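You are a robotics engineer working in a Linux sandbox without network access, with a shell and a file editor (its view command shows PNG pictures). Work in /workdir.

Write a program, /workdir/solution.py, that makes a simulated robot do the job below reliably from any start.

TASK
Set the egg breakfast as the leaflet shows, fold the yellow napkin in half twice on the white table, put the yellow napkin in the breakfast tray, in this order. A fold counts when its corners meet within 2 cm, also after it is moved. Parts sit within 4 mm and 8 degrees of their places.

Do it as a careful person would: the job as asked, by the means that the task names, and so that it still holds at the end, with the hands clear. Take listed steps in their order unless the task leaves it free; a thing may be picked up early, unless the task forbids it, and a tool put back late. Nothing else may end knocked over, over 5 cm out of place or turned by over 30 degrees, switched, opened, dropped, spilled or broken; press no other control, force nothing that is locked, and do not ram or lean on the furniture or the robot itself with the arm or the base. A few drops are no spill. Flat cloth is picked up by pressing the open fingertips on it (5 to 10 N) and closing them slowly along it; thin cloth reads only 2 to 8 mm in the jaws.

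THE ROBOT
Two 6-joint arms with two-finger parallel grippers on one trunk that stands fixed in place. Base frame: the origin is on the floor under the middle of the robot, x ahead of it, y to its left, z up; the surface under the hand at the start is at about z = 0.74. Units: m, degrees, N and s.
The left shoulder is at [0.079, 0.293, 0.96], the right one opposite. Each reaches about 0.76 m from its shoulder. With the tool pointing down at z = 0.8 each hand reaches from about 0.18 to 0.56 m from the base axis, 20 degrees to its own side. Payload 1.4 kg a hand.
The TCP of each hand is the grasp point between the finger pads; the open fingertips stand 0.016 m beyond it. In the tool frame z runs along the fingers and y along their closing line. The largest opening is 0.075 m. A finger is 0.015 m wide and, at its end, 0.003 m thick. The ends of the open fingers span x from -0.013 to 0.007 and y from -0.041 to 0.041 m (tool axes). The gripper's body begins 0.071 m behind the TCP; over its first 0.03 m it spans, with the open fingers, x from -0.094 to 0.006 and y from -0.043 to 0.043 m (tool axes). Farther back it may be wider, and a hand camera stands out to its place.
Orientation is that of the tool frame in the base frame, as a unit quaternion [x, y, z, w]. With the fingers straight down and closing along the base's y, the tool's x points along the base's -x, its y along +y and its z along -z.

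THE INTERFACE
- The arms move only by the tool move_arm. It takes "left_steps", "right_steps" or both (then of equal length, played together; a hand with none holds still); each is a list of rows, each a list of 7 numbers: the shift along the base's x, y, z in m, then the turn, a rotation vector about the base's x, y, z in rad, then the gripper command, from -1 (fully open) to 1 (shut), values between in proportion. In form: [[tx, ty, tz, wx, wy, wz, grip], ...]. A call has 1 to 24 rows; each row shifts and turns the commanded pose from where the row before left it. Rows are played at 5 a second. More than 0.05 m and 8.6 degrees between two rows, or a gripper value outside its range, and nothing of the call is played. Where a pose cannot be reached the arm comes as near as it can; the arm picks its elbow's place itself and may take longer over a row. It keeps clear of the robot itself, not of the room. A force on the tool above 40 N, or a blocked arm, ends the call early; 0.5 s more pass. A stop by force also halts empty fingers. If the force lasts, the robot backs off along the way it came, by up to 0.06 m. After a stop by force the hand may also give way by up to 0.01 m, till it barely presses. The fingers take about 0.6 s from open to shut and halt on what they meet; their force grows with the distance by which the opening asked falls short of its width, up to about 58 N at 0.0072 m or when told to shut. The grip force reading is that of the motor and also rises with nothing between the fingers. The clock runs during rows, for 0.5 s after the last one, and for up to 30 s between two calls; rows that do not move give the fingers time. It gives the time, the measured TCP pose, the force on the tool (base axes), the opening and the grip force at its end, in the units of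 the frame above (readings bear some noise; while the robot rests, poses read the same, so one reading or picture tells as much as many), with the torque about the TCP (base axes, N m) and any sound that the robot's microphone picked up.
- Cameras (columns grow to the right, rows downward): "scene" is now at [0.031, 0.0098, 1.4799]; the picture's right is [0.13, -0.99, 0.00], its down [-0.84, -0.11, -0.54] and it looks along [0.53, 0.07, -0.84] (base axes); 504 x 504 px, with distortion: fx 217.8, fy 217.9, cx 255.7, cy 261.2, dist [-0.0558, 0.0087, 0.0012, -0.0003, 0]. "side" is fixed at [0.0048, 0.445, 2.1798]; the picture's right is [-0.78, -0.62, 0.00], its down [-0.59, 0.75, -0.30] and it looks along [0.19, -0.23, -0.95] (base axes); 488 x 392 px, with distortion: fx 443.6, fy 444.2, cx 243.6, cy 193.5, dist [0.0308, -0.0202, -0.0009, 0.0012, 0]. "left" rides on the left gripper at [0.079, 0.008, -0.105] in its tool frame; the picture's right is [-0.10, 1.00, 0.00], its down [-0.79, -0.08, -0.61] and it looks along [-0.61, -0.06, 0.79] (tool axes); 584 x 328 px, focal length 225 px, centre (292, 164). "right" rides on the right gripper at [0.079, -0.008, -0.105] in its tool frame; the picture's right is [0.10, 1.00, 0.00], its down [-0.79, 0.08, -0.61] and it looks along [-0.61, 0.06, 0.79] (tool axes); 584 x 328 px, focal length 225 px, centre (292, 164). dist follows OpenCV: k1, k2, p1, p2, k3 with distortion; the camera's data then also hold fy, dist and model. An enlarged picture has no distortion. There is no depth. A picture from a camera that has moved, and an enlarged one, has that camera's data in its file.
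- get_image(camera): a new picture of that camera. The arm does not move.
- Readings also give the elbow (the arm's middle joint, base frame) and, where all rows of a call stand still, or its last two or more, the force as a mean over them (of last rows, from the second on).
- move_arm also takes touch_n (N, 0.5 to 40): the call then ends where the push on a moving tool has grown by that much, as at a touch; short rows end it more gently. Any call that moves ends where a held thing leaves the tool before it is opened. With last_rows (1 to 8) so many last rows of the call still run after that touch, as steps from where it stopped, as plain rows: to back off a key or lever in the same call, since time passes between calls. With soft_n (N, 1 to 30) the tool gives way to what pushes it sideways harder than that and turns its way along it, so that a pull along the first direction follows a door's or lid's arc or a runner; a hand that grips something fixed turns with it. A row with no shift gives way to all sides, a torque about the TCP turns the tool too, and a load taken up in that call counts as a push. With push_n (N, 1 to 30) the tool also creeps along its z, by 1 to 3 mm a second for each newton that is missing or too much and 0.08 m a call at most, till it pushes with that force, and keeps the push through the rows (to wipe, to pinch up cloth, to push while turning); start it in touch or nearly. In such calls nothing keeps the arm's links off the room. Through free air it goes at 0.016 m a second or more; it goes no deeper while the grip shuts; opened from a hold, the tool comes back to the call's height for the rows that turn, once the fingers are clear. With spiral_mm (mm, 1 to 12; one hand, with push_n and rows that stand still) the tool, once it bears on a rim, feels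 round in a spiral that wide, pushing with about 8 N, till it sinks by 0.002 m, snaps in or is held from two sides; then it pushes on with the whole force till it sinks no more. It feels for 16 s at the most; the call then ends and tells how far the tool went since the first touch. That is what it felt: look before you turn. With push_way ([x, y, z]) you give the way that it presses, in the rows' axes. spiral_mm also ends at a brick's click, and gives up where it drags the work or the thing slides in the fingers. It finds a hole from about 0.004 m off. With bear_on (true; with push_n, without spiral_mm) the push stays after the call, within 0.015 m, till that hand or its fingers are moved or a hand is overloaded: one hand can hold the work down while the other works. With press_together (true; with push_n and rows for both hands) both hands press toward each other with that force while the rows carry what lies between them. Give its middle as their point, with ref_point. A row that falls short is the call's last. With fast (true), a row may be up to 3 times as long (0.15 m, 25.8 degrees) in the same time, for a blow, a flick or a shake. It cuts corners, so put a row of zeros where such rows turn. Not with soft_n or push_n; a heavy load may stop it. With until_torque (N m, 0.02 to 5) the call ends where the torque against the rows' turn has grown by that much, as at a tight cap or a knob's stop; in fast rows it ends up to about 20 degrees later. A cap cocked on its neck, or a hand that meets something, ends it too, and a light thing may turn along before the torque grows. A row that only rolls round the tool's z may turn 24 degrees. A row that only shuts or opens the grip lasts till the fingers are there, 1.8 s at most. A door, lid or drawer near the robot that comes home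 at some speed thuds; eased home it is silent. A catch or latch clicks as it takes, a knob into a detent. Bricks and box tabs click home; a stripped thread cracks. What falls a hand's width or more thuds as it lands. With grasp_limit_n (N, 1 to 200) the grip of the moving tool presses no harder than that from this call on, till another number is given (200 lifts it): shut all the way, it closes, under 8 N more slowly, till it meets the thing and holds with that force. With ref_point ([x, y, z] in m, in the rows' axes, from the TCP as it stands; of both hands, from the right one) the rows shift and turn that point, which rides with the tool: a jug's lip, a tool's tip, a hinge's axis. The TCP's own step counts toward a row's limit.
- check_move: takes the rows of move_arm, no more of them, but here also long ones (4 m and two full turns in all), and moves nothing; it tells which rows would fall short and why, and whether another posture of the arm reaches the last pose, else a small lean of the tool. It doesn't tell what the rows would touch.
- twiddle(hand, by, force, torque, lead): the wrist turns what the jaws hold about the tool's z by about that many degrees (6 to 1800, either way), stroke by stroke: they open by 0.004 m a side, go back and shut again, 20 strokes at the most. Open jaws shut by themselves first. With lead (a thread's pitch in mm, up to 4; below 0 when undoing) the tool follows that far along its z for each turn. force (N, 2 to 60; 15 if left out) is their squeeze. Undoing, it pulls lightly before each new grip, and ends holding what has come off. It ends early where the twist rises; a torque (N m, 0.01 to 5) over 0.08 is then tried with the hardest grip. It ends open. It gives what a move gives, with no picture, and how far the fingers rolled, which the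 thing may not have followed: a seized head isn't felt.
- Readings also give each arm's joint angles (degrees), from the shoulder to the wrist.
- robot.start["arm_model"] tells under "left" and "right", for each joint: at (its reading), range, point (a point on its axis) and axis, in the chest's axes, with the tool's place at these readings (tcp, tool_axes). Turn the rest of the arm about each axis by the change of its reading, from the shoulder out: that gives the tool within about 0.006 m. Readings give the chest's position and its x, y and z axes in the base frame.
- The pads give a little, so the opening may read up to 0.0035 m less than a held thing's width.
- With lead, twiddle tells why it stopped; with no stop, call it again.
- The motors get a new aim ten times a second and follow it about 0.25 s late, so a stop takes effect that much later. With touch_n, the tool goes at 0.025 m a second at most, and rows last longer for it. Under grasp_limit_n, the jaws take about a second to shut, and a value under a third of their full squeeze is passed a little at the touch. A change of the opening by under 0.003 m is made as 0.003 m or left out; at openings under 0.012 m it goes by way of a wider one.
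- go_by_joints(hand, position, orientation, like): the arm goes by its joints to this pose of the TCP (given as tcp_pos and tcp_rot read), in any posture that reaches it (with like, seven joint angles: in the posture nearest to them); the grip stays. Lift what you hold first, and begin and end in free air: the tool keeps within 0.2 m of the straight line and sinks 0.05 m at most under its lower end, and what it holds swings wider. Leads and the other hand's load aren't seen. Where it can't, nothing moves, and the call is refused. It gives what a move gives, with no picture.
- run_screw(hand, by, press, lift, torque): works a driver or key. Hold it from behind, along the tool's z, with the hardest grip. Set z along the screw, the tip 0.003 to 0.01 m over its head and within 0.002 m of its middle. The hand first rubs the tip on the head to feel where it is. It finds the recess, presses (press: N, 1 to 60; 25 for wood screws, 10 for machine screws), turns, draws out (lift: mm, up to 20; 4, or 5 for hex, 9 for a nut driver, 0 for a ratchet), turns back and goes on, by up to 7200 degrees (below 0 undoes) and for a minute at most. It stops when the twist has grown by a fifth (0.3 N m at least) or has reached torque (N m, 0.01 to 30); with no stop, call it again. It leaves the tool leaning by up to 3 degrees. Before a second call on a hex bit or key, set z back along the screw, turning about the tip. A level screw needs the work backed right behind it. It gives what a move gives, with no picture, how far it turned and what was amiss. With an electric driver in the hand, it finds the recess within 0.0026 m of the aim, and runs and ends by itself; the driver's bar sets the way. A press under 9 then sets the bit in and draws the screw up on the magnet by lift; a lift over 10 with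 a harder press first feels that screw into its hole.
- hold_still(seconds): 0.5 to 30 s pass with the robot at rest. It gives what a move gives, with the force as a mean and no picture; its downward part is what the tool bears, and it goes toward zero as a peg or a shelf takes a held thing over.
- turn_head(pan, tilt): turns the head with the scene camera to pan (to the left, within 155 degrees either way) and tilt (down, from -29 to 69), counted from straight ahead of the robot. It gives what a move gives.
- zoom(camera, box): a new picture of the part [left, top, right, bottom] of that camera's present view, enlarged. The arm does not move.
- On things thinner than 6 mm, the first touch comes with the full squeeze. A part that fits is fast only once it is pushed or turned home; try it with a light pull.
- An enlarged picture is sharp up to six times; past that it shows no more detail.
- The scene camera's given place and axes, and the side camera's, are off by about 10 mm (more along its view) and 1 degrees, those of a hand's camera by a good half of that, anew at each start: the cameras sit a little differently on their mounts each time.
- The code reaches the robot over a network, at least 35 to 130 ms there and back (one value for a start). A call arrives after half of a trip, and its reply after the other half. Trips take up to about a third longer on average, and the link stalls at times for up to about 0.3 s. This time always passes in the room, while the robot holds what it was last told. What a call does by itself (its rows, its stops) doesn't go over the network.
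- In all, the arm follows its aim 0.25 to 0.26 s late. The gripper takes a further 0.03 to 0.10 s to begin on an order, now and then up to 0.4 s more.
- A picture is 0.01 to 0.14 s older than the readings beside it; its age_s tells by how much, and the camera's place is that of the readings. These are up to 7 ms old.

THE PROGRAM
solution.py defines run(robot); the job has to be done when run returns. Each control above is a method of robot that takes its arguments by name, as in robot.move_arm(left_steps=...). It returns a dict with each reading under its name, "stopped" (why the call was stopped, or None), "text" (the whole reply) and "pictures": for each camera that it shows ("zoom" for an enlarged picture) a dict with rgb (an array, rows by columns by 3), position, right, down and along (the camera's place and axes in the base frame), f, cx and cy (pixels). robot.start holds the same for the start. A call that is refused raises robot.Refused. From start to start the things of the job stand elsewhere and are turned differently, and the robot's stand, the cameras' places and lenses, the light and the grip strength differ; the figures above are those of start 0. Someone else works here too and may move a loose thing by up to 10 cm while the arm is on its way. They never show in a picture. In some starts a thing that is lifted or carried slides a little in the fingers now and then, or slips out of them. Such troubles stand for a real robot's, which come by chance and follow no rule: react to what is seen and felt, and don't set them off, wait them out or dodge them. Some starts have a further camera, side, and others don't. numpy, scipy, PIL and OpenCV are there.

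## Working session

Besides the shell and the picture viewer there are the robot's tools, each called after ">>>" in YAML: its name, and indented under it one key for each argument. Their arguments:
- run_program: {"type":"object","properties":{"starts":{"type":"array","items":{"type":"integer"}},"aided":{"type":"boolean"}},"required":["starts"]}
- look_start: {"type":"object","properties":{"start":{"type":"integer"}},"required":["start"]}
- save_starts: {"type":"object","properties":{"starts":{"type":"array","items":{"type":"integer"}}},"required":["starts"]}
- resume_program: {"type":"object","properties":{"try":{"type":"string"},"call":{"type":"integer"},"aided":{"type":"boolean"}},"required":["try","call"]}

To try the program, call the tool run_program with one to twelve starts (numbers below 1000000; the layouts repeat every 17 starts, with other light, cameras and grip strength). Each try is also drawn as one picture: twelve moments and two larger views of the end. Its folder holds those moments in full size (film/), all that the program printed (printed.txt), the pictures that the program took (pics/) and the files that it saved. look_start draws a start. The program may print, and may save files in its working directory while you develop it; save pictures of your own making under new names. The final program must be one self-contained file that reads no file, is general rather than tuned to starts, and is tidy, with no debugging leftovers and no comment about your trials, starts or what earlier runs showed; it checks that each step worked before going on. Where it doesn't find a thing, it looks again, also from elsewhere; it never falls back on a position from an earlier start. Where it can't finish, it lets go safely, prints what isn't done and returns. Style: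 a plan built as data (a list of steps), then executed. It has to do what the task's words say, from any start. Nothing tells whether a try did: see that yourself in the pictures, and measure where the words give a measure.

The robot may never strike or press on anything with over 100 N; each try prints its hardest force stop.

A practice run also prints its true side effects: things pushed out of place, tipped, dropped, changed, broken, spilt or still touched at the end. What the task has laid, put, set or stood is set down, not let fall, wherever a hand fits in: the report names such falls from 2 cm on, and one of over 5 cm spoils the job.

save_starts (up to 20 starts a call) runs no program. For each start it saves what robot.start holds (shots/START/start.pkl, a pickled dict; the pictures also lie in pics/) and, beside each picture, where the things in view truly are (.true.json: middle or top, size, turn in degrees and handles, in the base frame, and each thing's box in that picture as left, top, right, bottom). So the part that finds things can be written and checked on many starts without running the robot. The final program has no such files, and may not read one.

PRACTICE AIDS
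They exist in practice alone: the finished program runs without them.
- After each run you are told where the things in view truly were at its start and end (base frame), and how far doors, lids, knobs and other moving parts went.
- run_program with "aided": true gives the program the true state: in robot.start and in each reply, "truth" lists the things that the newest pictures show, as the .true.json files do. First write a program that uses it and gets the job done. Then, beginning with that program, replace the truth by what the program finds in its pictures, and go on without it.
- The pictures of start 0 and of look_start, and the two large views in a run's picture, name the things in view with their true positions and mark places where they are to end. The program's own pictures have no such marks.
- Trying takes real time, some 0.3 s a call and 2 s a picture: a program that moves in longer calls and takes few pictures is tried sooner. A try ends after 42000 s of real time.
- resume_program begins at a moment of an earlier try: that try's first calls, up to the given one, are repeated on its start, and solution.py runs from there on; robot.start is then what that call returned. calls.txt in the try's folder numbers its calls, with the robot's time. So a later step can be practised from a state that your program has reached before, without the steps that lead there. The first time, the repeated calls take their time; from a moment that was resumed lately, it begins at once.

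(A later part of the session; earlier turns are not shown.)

```bash
cd /workdir && cat src/p1_math.py src/p2_vision.py src/p3_shapes.py
```

```text
"""Sets the egg breakfast, folds the napkin twice and lays it in the tray.

Everything is found by fitting the outlines of known shapes to camera pictures.  Poses are 4 x 4
matrices in the base frame; lengths are metres and angles radians, unless a name says degrees.
"""
import cv2
import numpy as np
from scipy.ndimage import maximum_filter, uniform_filter1d
from scipy.spatial.transform import Rotation

MM = 1e-3
DEG = np.pi / 180
TABLE = 0.74
X, Y, Z = np.eye(3)


class Trouble(Exception):
    """A step didn't go as planned."""


# ---------------------------------------------------------------- geometry

def unit(v):
    v = np.asarray(v, float)
    return v / (np.linalg.norm(v, axis=-1, keepdims=True) + 1e-12)


def norm(v):
    return float(np.linalg.norm(v))


def wrap(angle):
    return (angle + np.pi) % (2 * np.pi) - np.pi


def heading(v):
    return float(np.arctan2(v[1], v[0]))


def level(angle):
    """The level direction with that heading."""
    return np.array([np.cos(angle), np.sin(angle), 0])


def between(a, b):
    """The rotation vector that turns one direction into another."""
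    axis = np.cross(a, b)
    return unit(axis) * np.arctan2(norm(axis), a @ b)


def rot(vector):
    return cv2.Rodrigues(np.asarray(vector, float))[0]


def rotvec(matrix):
    return Rotation.from_matrix(matrix[:3, :3]).as_rotvec()


def pose(position=(0, 0, 0), rotation=None):
    T = np.eye(4)
    T[:3, 3] = position
    if rotation is not None:
        T[:3, :3] = rotation
    return T


def inv(T):
    return pose(-T[:3, :3].T @ T[:3, 3], T[:3, :3].T)


def apply(T, points):
    return np.asarray(points) @ T[:3, :3].T + T[:3, 3]


def shifted(T, by):
    return pose(T[:3, 3] + by, T[:3, :3])


def nudge(x, pivot):
    """The motion that turns by x[3:] about the pivot and then shifts by x[:3]."""
    R = rot(x[3:])
    return pose(pivot + x[:3] - R @ pivot, R)


def motion(T, pivot):
    """The inverse of nudge."""
    return np.r_[apply(T, pivot) - pivot, rotvec(T)]


def blend(A, B, share):
    return nudge(share * motion(B @ inv(A), A[:3, 3]), A[:3, 3]) @ A


def spread(shift, turn, frame=np.eye(3)):
    """The covariance of a pose from its standard deviations along and about the axes of a frame."""
    axes = np.kron(np.eye(2), frame[:3, :3]) * np.r_[np.ones(3) * shift, np.ones(3) * turn]
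    return axes @ axes.T


def pointing(yaw, tilt=0.0, lean=0.0):
    """A tool rotation: fingers down, tipped towards the heading yaw by tilt and to its left by lean."""
    return rot(yaw * Z) @ rot(lean * X) @ rot(-tilt * Y) @ np.diag([-1.0, 1.0, -1.0])


def segment(a, b, n):
    """Points along a straight edge, each with the step to the next."""
    a, b = np.asarray(a, float), np.asarray(b, float)
    return np.c_[a + (np.arange(n)[:, None] + 0.5) / n * (b - a), np.tile((b - a) / n, (n, 1))]


def circle(centre, radius, n):
    """Points and steps round a level circle, anticlockwise."""
    a = np.arange(n) * 2 * np.pi / n
    c, s = np.cos(a), np.sin(a)
    return np.c_[centre + radius * np.c_[c, s, 0 * a], a[1] * radius * np.c_[-s, c, 0 * a]]


def backwards(edges):
    return edges * [1, 1, 1, -1, -1, -1]


def box(x0, x1, y0, y1, z0=TABLE, z1=TABLE):
    return np.array([[x, y, z] for x in (x0, x1) for y in (y0, y1) for z in (z0, z1)])


def outside(points, low, high):
    """The signed distances of points from a box."""
    d = np.maximum(low - points, points - high)
    return np.linalg.norm(np.maximum(d, 0), axis=-1) + np.minimum(d.max(-1), 0)


def lattice(first, second):
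    """All sums of a row of one array and a row of another."""
    return (np.asarray(first)[:, None] + second).reshape(-1, 3)


# ---------------------------------------------------------------- pictures and outline fitting

class Picture:
    """An undistorted picture.  Its channels are log brightness, log red/blue and log red/green."""

    def __init__(self, data):
        self.rgb = data['rgb']
        self.size = np.array(self.rgb.shape[1::-1])
        self.pose = self.placed(data)
        self.f, self.centre = data['f'], np.array([data['cx'], data['cy']]) - 0.5
        log = np.log(cv2.GaussianBlur(self.rgb.astype(np.float32), (0, 0), 0.7) + 12)
        self.channels = np.dstack([log.mean(2), log[..., 0] - log[..., 2], log[..., 0] - log[..., 1]])
        self.blocked, self.blurred = np.zeros(self.rgb.shape[:2], np.uint8), {}

    @staticmethod
    def placed(data):
        """The camera's pose as the robot gives it."""
        axes = np.array([data['right'], data['down'], data['along']]).T
        return pose(data['position'], Rotation.from_matrix(axes).as_matrix())

    @property
    def eye(self):
        return self.pose[:3, 3]

    def depth(self, points):
        return (points - self.eye) @ self.pose[:3, 2]

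    def project(self, points):
        C = (points - self.eye) @ self.pose[:3, :3]
        return C[..., :2] / np.maximum(C[..., 2:], 1e-3) * self.f + self.centre

    def onto(self, pixels, z):
        """Where the pixels' rays meet the level plane at height z."""
        flat = (np.asarray(pixels, float) - self.centre) / self.f
        rays = flat @ self.pose[:3, :2].T + self.pose[:3, 2]
        return self.eye + rays * ((z - self.eye[2]) / rays[..., 2:])

    def scale(self, point):
        """Pixels to the metre at a point."""
        return self.f / max(float(self.depth(point)), 0.08)

    def slopes(self, blur):
        """The steps of the channels to the right and downwards, at a scale of so many pixels."""
        blur = 0.8 * 1.4 ** round(np.log(max(blur / 0.8, 1)) / np.log(1.4))
        if blur not in self.blurred:
            smooth = cv2.GaussianBlur(self.channels, (0, 0), np.sqrt(blur ** 2 - 0.49))
            self.blurred[blur] = [np.gradient(smooth, axis=axis) * np.float32(blur / 0.8) for axis in (1, 0)]
        return self.blurred[blur]

    def white(self):
        """The channels of the white table, which is most of what is bright at its height."""
        pixels = self.project(lattice(np.arange(0.3, 0.66, 0.01)[:, None] * X + TABLE * Z,
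                                      np.arange(-0.7, 0.3, 0.01)[:, None] * Y))
        values = sample(self.channels, pixels[None, self.shows(pixels)])[0]
        values = values[values[:, 1] <= np.percentile(values[:, 1], 20) + 0.3]
        return np.median(values[values[:, 0] >= np.median(values[:, 0])], axis=0)

    def shows(self, pixels, border=3):
        inside = ((pixels > border) & (pixels < self.size - 1 - border)).all(-1)
        at = np.clip(pixels, 0, self.size - 1).astype(int)
        return inside & (self.blocked[at[..., 1], at[..., 0]] == 0)

    def block(self, points, grow=2):
        """Rules out the part of the picture that a convex body covers."""
        points = points[self.depth(points) > 0.01]
        if len(points) > 2:
            hull = cv2.convexHull(np.clip(self.project(points), -3e4, 3e4).astype(np.int32))
            cv2.fillConvexPoly(self.blocked, hull, 1)
            cv2.polylines(self.blocked, [hull], True, 1, 2 * int(grow) + 1)


def sample(image, pixels):
    pixels = pixels.astype(np.float32)
    return cv2.remap(image, pixels[..., 0], pixels[..., 1], cv2.INTER_LINEAR, borderMode=cv2.BORDER_REPLICATE)


# Edges run so that the body is on their left as the camera sees it.  An edge detector gets the steps
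# of the channels across an edge, from the body outwards, and tells how much each looks like its edge.

def any_edge(step):
    return (step[..., 0] / 0.035) ** 2 + (step[..., 1] / 0.03) ** 2


def lit_edge(step):
    return (np.minimum(step[..., 0], -0.3 * step[..., 0]) / 0.03) ** 2


def dark_edge(step):
    return (np.maximum(step[..., 0], 0) / 0.08) ** 2


def gated(step, colour_change):
    """Edges count as far as the colour changes across them in the expected way."""
    return np.clip(5 * uniform_filter1d(colour_change, 5, axis=-1), 0, 1) ** 2 * any_edge(step)


def wood_edge(step):
    return gated(step, (0.17 * step[..., 1] - step[..., 2]) / 0.11)


def blue_edge(step):
    return gated(step, step[..., 1] / 0.3)


def golden_edge(step):
    return gated(step, -np.minimum(step[..., 0], step[..., 1]) / 0.3)


# A tint is a pixel's channels less those of the white table.

def redness(tint):
    return tint[..., 2] - 0.17 * tint[..., 1]


def is_blue(tint):
    return tint[..., 1] < -0.3


def is_brown(tint):
    return (tint[..., 1] > 0.35) & (redness(tint) > 0.14)


def is_golden(tint):
    return (tint[..., 1] > 0.25) & (np.abs(redness(tint) - 0.07) < 0.06)


def is_wood(tint):
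    return (tint[..., 1] > 0.3) & (redness(tint) > 0.05)


def is_dark(tint):
    return (np.abs(tint[..., 1]) < 0.3) & (tint[..., 0] < -0.8)


def is_pale(tint):
    return (np.abs(tint[..., 1]) < 0.25) & (tint[..., 0] > -0.7)


class Edges:
    """Model edges laid over one picture, with the edge strength found along each one's normal."""

    def __init__(self, picture, T, edges, detector, reach):
        points = apply(T, edges[:, :3])
        pixels = picture.project(points)
        seen = picture.shows(pixels) & (picture.depth(points) > 0.02)
        self.picture, self.points, self.pixels = picture, points[seen], pixels[seen]
        self.count = int(seen.sum())
        if self.count:
            step = 10 * (picture.project(self.points + 0.1 * edges[seen, 3:] @ T[:3, :3].T) - self.pixels)
            along, self.share = unit(step), np.minimum(np.linalg.norm(step, axis=1) / 5, 1)
            self.normal = np.c_[-along[:, 1], along[:, 0]]
            stops = np.arange(-reach - 0.5, reach + 1)
            across = self.pixels[:, None] + stops[:, None] * self.normal[:, None]
            values = sum(sample(picture.channels, across + k * along[:, None]) for k in (-1.5, 0, 1.5)) / 3
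            self.offsets = stops[1:] - 0.5
            self.strength = detector(np.diff(values, axis=1)) * picture.shows(across[:, 1:], 1)

    def pull(self, x, pivot, width):
        """Normal equations that draw the edges, moved by x, to the picture's edges nearby."""
        picture, points = self.picture, apply(nudge(x, pivot), self.points)
        pixels = picture.project(points)
        offset = ((pixels - self.pixels) * self.normal).sum(1)
        weights = self.strength * np.exp(-0.5 * ((self.offsets - offset[:, None]) / width) ** 2)
        total = weights.sum(1)
        miss = weights @ self.offsets / (total + 1e-12) - offset
        trust = self.share * total / (total + 1) / (1 + (2 * miss / width) ** 2)
        inward = -((pixels - picture.centre) * self.normal).sum(1)
        gradient = np.c_[picture.f * self.normal, inward] @ picture.pose[:3, :3].T / picture.depth(points)[:, None]
        J = np.c_[gradient, np.cross(points - pivot - x[:3], gradient)]
        return J.T @ (J * trust[:, None]), J.T @ (trust * miss), trust.sum()


class Fit:
    """A shape's pose, refined from T by its edges in some pictures.

    The covariance is that of a motion about the pivot.  The search starts from the motion x, `within` so many
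    metres of the model's edges.  support is the share of the visible model edges that the pictures bear out.
    """

    def __init__(self, shape, pictures, T, covariance, within, pivot=None, x=np.zeros(6)):
        self.pivot = T[:3, 3] if pivot is None else pivot
        prior = np.linalg.inv(covariance)
        self.information, self.support, self.count = np.zeros((6, 6)), 0.0, 0
        scales = [p.scale(T[:3, 3]) for p in pictures]
        width = within / 2
        while True:
            widths = [max(width * scale, 1.2) for scale in scales]
            now = nudge(x, self.pivot) @ T
            sets = [(Edges(p, now, edges, detector, int(2.5 * w + 2)), w) for p, w in zip(pictures, widths)
                    for edges, detector in shape.edges(apply(inv(now), p.eye), p.f)]
            sets = [(edges, w) for edges, w in sets if edges.count]
            if not sets:
                break
            start, pivot_now = x.copy(), self.pivot + x[:3]
            for _ in range(5):
                pulls = [(edges.pull(x - start, pivot_now, w), 1 / w ** 2) for edges, w in sets]
                self.information = sum(p[0] * weight for p, weight in pulls)
                drive = sum(p[1] * weight for p, weight in pulls)
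                x = x + np.linalg.solve(self.information + prior, drive - prior @ x)
            self.count = sum(edges.share.sum() for edges, _ in sets)
            self.support = sum(p[2] for p, _ in pulls) / self.count
            if max(widths) <= 1.2:
                break
            width /= 2
        self.x, self.pose = x, nudge(x, self.pivot) @ T
        self.covariance = np.linalg.inv(self.information + prior)
        self.strain = float(x @ prior @ x)


def match(picture, shape, T, shifts, grain):
    """How far a picture bears out a shape's outline at T, for each of some shifts that lie a grain apart."""
    right, down = picture.slopes(0.55 * grain * picture.scale(T[:3, 3]))
    score, seen, whole = np.zeros(len(shifts)), np.zeros(len(shifts)), 1e-9
    for edges, detector in shape.edges(apply(inv(T), picture.eye), picture.f):
        edges = edges[::1 + len(edges) // 48]
        if len(edges):
            points = apply(T, edges[:, :3])
            step = picture.project(points + edges[:, 3:] @ T[:3, :3].T) - picture.project(points)
            weight, (cos, sin) = np.linalg.norm(step, axis=1), unit(step).T[..., None].astype(np.float32)
            pixels = picture.project(points + shifts[:, None])
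            dx, dy, shown = sample(right, pixels), sample(down, pixels), picture.shows(pixels)
            across, along = detector(cos * dy - sin * dx), any_edge(cos * dx + sin * dy)
            score += (shown * across / (across + 6 * along + 0.5)) @ weight
            seen, whole = seen + shown @ weight, whole + weight.sum()
    return score / np.maximum(seen, 0.6 * whole)


def seek(picture, shape, T, doubt, pivot, reach, ways=(X, Y), turns=np.zeros((1, 3))):
    """Fits a shape from the best of some poses round T: turned about the pivot, and shifted by up to the reach."""
    grain = max(reach / 8, 1.5 / picture.scale(pivot))
    steps = np.arange(-int(reach / grain), int(reach / grain) + 1)[:, None] * grain
    shifts, starts, scores = lattice(steps * ways[0], steps * ways[1]), [], []
    for turn in turns:
        motions = np.c_[shifts, np.tile(turn, (len(shifts), 1))]
        strain = (motions @ np.linalg.inv(doubt) * motions).sum(1)
        scores.append(match(picture, shape, nudge(np.r_[0, 0, 0, turn], pivot) @ T, shifts, grain) - strain / 300)
        starts.append(motions)
    return Fit(shape, [picture], T, doubt, 2 * grain, pivot, np.vstack(starts)[np.argmax(scores)])

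# ---------------------------------------------------------------- the shapes of the things

def facing(edges, eye, up=Z):
    """Turns edges of a face round if the camera sees that face from behind."""
    return edges if (eye - edges[0, :3]) @ up > 0 else backwards(edges)


def rectangle(x0, x1, y0, y1, z, step):
    corners = np.array([[x0, y0, z], [x1, y0, z], [x1, y1, z], [x0, y1, z]])
    return [segment(a, b, max(2, int(norm(b - a) / step))) for a, b in zip(corners, np.roll(corners, -1, 0))]


def held_at(point, R, spot):
    """The tool pose with rotation R that has a spot of the tool frame at a point."""
    return pose(point - R @ spot, R)


class Tray:
    """The breakfast tray: y runs towards its row of rings, and z from its underside."""
    HALF, HEIGHT, FLOOR, WALL = np.array([120, 172]) * MM, 22 * MM, 6 * MM, 8 * MM
    RING_Y, RING_TOP, RING_WALL, ROUND = 133.8 * MM, 12 * MM, 4 * MM, 2 * MM
    RINGS = [(-84 * MM, 19.7 * MM), (-27 * MM, 16.7 * MM), (27 * MM, 16.7 * MM), (84 * MM, 19.7 * MM)]
    FITTINGS = np.array([[0, 50, 0, 112, 56, 14], [19, 68, 0, 25, 90, 21], [0, 110, 0, 108, 158, 12]]) * MM
    BED = np.array([0, -57, 6]) * MM

    def distances(self, points):
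        """How far points lie from the tray's walls and fittings, and over its floor."""
        folded = np.c_[np.abs(points[:, 0]), points[:, 1:]]
        out = (np.abs(points[:, :2]) - self.HALF).max(1)
        wall = np.hypot(np.maximum(np.abs(out + self.WALL / 2) - self.WALL / 2, 0), np.maximum(points[:, 2] - self.HEIGHT, 0))
        fittings = outside(folded[:, None], self.FITTINGS[:, :3], self.FITTINGS[:, 3:]).min(1)
        return np.minimum(wall, fittings), np.where(out < 0, points[:, 2] - self.FLOOR, 1)

    def edges(self, eye, f):
        (w, l), outline = self.HALF, []
        for side in rectangle(-w, w, -l, l, 0, 6 * MM):
            out = unit(np.cross(side[0, 3:], Z))
            beyond = (eye - side[0, :3]) @ out
            if beyond < 0:
                grazed = unit((eye[2] - self.HEIGHT) * out - beyond * Z)
                side[:, :3] += self.HEIGHT * Z + self.ROUND * (grazed - out - Z)
            outline.append(side[1:-1])
        tops = []
        for x, radius in self.RINGS:
            centre = np.array([x, self.RING_Y, self.RING_TOP])
            tops += [circle(centre, radius + self.RING_WALL, 40), backwards(circle(centre, radius, 36))]
        tops = np.vstack(tops)
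        rays = eye - tops[:, :3]
        at_rim = tops[:, :3] + rays * (self.HEIGHT - self.RING_TOP) / rays[:, 2:]
        in_sight = (np.abs(at_rim[:, :2]) < self.HALF - self.WALL - MM).all(1)
        resolved = f * self.RING_WALL * rays[:, 2] / (rays ** 2).sum(1) > 2.2
        return [(np.vstack(outline), wood_edge), (tops[in_sight & resolved], lit_edge)]


class Turned:
    """A body of revolution about z, given by the radii and heights (mm) of its profile from the foot up.

    It is gripped at the height `waist`.  `colour` tells which tints belong to its side between the
    heights `skin`, and `lines` are circles that show on it.
    """
    PAD = np.array([0, 0, 8]) * MM

    def __init__(self, profile, waist, detector, colour, skin, lines=()):
        self.r, self.h = np.array(profile, float).T * MM
        self.radius, self.height, self.width = self.r.max(), self.h[-1], 2 * self.r.max()
        self.middle, self.waist = self.height / 2 * Z, waist * MM * Z
        self.detector, self.colour, self.skin, self.lines = detector, colour, np.linspace(*skin, 4) * MM, lines
        lengths = np.r_[0, np.cumsum(np.hypot(np.diff(self.r), np.diff(self.h)))]
        s = np.linspace(0, lengths[-1], 1 + int(lengths[-1] / (1.5 * MM)))
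        r, h = np.interp(s, lengths, self.r), np.interp(s, lengths, self.h)
        self.side = np.c_[r[1:] + r[:-1], h[1:] + h[:-1]] / 2, unit(np.c_[np.diff(h), -np.diff(r)])
        self.surface = np.vstack([circle(h * Z, r, 16)[:, :3] for r, h in zip(np.r_[r[::3], r[-1]], np.r_[h[::3], h[-1]])])

    def core(self, eye):
        """Some points of the side that faces the eye."""
        return np.array([np.interp(h, self.h, self.r) * level(heading(eye) + a) + h * Z
                         for h in self.skin for a in (-0.6, 0, 0.6)])

    def stances(self):
        """The ways it may rest over the origin: upright, or lying with its top to any side."""
        lying = [rot(turn * Z) @ rot(np.pi / 2 * Y) for turn in np.arange(12) * np.pi / 6]
        return [pose()] + [pose(self.radius * Z - R @ self.middle, R) for R in lying]

    def holds(self):
        """Poses of the tool that grips it, in its own frame, each with a cost."""
        tilts = np.array([0, 10, 20, 28, 35, 41, 46, 51, 56, 61, 75, 90, 105]) * DEG
        return [(held_at(self.waist, pointing(0, tilt), self.PAD), min(abs(tilt - 0.5) / 0.3, 2) ** 2) for tilt in tilts]

    def turns(self, T, placing):
        """The poses that are as good as T, each with a cost."""
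        axis = T[:3, 2]
        R = rot(heading(axis) * Z) @ rot(np.arccos(np.clip(axis[2], -1, 1)) * Y)
        spins = np.arange(0, 360, 12 if axis[2] > 0.8 else 180) * DEG
        return [(pose(T[:3, 3], R @ rot(spin * Z)), 0) for spin in spins]

    def miss(self, T, goal):
        """The shift and the turn about the foot that take it from T to a pose as good as the goal."""
        return goal[:3, 3] - T[:3, 3], between(T[:3, 2], goal[:3, 2])

    def distance(self, points):
        """Roughly how far the points lie outside the body."""
        z = points[..., 2]
        out = np.hypot(points[..., 0], points[..., 1]) - np.interp(z, self.h, self.r)
        over = np.maximum(-z, z - self.height)
        return np.where((out > 0) & (over > 0), np.hypot(out, over), np.maximum(out, over))

    def clear(self, edges, eye, steps):
        rays = unit(edges[:, :3] - eye)
        return self.distance(edges[:, None, :3] + steps[:, None] * rays[:, None]).min(1) > -0.12 * MM

    def outline(self, eye):
        (r, h), (nr, nh) = self.side[0].T, self.side[1].T
        cosine = (r - nh * (eye[2] - h) / np.maximum(nr, 1e-3)) / max(np.hypot(eye[0], eye[1]), 1e-6)
        r, h, nr, nh, cosine = (v[np.abs(cosine) < 1] for v in (r, h, nr, nh, cosine))
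        found = [facing(circle(h * Z, r, 60), eye) for r, h in zip(self.r, self.h) if r > 0.45 * self.radius]
        for sign in (-1, 1):
            angle = heading(eye) + sign * np.arccos(cosine)
            out = np.c_[np.cos(angle), np.sin(angle), 0 * angle]
            points = out * r[:, None] + h[:, None] * Z
            found.append(np.c_[points, 1.5 * MM * unit(np.cross(eye - points, out * nr[:, None] + nh[:, None] * Z))])
        found = np.vstack(found)
        steps = np.array([0.7, 1.5, 3, 6, 10, 15, 21, 28, 36]) * MM
        return found[self.clear(found, eye, np.r_[-steps, steps])]

    def edges(self, eye, f):
        sets = [(self.outline(eye), self.detector)]
        for r, h in self.lines:
            line = circle(h * MM * Z, r * MM, 48)
            sets.append((line[self.clear(line, eye, -np.array([1, 3, 8, 20]) * MM)], any_edge))
        return sets


class Egg(Turned):
    """In a cup it turns about the point BALL."""
    PAD, BALL = np.array([1, 0, 10]) * MM, 21.5 * MM * Z

    def __init__(self, detector, colour):
        a = np.linspace(-np.pi / 2, np.pi / 2, 61)
        r = np.cos(a) * (1 - 0.112 * np.sin(a) + 0.072 * np.sin(a) ** 3)
        super().__init__(np.c_[21.6 * r / r.max(), 29.05 * (1 + np.sin(a))], 26, detector, colour, (26, 52))

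    def outline(self, eye):
        """Points spread evenly round the outline, found as the hull of the surface seen from the eye."""
        view = unit(eye - self.middle)
        across = unit(np.cross(view, Z + 1e-3 * X))
        angles = np.arange(64) * np.pi / 32
        ways = np.cos(angles)[:, None] * across + np.sin(angles)[:, None] * np.cross(view, across)
        normals = unit(ways + view * self.radius / norm(eye - self.middle))
        level = np.hypot(normals[:, 0], normals[:, 1])
        k = (level[:, None] * self.r + normals[:, 2:] * self.h).argmax(1)
        points = np.c_[unit(normals[:, :2]) * self.r[k, None], self.h[k]]
        return np.c_[points, 2.3 * MM * unit(np.cross(eye - points, normals))]


class Spoon:
    """The egg spoon: x runs from its middle towards the bowl, and z from the handle's underside."""
    END, NECK, HALF, ROUND = -59 * MM, 24 * MM, np.array([0, 5.2, 2.2]) * MM, 1.5 * MM
    BOWL, BOWL_HALF = np.array([41, 0, 5.8]) * MM, np.array([16, 12, 1]) * MM
    width, radius, middle, waist = 10 * MM, 12 * MM, 2.5 * MM * Z, 2.5 * MM * Z

    def __init__(self, colour):
        self.colour = colour
        self.rim = circle(np.zeros(3), 1, 40) * np.tile(self.BOWL_HALF, 2) + np.r_[self.BOWL, 0, 0, 0]
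        self.surface = np.vstack([self.rim[::4, :3]] + [box(x, x + 20 * MM, -5 * MM, 5 * MM, 0, 5 * MM)
                                                        for x in (self.END, -10 * MM)])

    def core(self, eye):
        return np.array([[x, 0, 5] for x in (-48, -32, -16, 0, 16, 34, 46)]) * MM

    def stances(self):
        return [pose(rotation=rot(turn * Z)) for turn in np.arange(72) * 5 * DEG]

    def holds(self):
        return [(held_at(self.waist, pointing(yaw, tilt * DEG), np.array([1, 0, depth]) * MM), (tilt / 25) ** 2 + cost)
                for yaw in (0, np.pi) for tilt in (-24, -12, 0, 12, 24) for depth, cost in ((11.5, 0), (14, 6))]

    def turns(self, T, placing):
        """It may be set down rolled about its handle, as it then settles flat."""
        rolls = np.array([0, -12, 12, -22, 22, -31, 31, -38, 38] if placing else [0])
        return [(T @ nudge(np.r_[0, 0, 0, roll * DEG * X], self.waist), (roll / 15) ** 2) for roll in rolls]

    def miss(self, T, goal):
        return apply(goal, self.waist) - apply(T, self.waist), between(T[:3, 0], goal[:3, 0])

    def distance(self, points):
        return np.minimum(outside(points, [self.END, -self.HALF[1], 0], [self.NECK, self.HALF[1], 2 * self.HALF[2]]),
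                          outside(points, self.BOWL * X - self.BOWL_HALF, self.BOWL + self.BOWL_HALF))

    def edges(self, eye, f):
        found = [self.rim[(self.rim[:, 0] > self.NECK + 5 * MM)]]
        for way in (X, -X):
            out = unit(np.cross(way, eye - self.middle))
            at = self.middle + np.sign(out) * (self.HALF - self.ROUND) * [0, 1, 1] + self.ROUND * out
            ends = [at + (self.END + 2 * MM) * X, at + (self.NECK - 2 * MM) * X]
            found.append(segment(*ends[::int(way[0])], 32))
        top = self.END * X + (self.middle + np.sign(eye[0] - self.END) * (self.HALF - 0.5 * MM) * Z)
        found.append(segment(top + 3 * MM * Y, top - 3 * MM * Y, 4))
        return [(np.vstack(found), golden_edge)]


class Backdrop:
    """The leaning wall behind which the leaflet stands."""

    def distance(self, points):
        return 0.2 * points[..., 2] - points[..., 0]


class Sunk:
    """A shape of which only the part above a height can be seen."""

    def __init__(self, shape, depth):
        self.shape, self.depth = shape, depth
        self.middle, self.core, self.colour = shape.middle, shape.core, shape.colour

    def edges(self, eye, f):
        return [(edges[edges[:, 2] > self.depth], detector) for edges, detector in self.shape.edges(eye, f)]


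TRAY = Tray()
CUP = Turned([(19.1, 0), (19.1, 6.5), (8.5, 10.5), (8.5, 15.8), (15.2, 21.4), (22.4, 31.3), (23.6, 40.5), (22.8, 41.5)],
             36, any_edge, is_blue, (14, 38), [(19.8, 41.5)])
SHAKER = [(15.9, 0), (16, 0.2), (16, 48.4), (12, 54.7)]
SALT, PEPPER = (Turned(SHAKER, 36, any_edge, colour, (10, 36), [(16, 42.2), (12, 54.7)]) for colour in (is_pale, is_dark))
BROWN_EGG, WHITE_EGG = Egg(any_edge, is_brown), Egg(any_edge, is_pale)
SPOON = Spoon(is_golden)


class Fingers:
    """The outline of the fingers as the hand's own camera sees it, in the tool frame."""
    BACK = np.array([[6, 2.66, 15.5], [5.4, 7.58, -9.8], [5.6, 22.03, -45]]) * MM
    HULL = np.array([[7, 0, 16], [7, 3, 16], [-5, 0, 16], [-13, 0, 8], [-42, 0, -20], [7, 7.6, -10]]) * MM
    ROOT = np.array([[7, 0, -10], [7, 7.6, -10], [-32, 0, -10], [7, 23, -45], [7, 25, -70], [7, -40, -70],
                     [-94, 0, -60], [-94, 23, -70], [-42, 0, -20]]) * MM

    def __init__(self, gap):
        self.gap = gap

    def both(self, points):
        return [(points + self.gap / 2 * Y) * [1, side, 1] for side in (-1, 1)]

    def edges(self, eye, f):
        found = []
        for side, (tip, knee, root) in zip((-1, 1), self.both(self.BACK)):
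            end = np.array([6 * MM, side * (self.gap / 2 + 1.5 * MM), 16 * MM])
            edges = np.vstack([segment(root, knee, 18)[3:-1], segment(knee, tip, 10)[1:-1],
                               segment(end + side * 0.5 * MM * Y, end - side * 0.5 * MM * Y, 3)])
            found.append(edges if side > 0 else backwards(edges))
        return [(np.vstack(found), dark_edge)]
```

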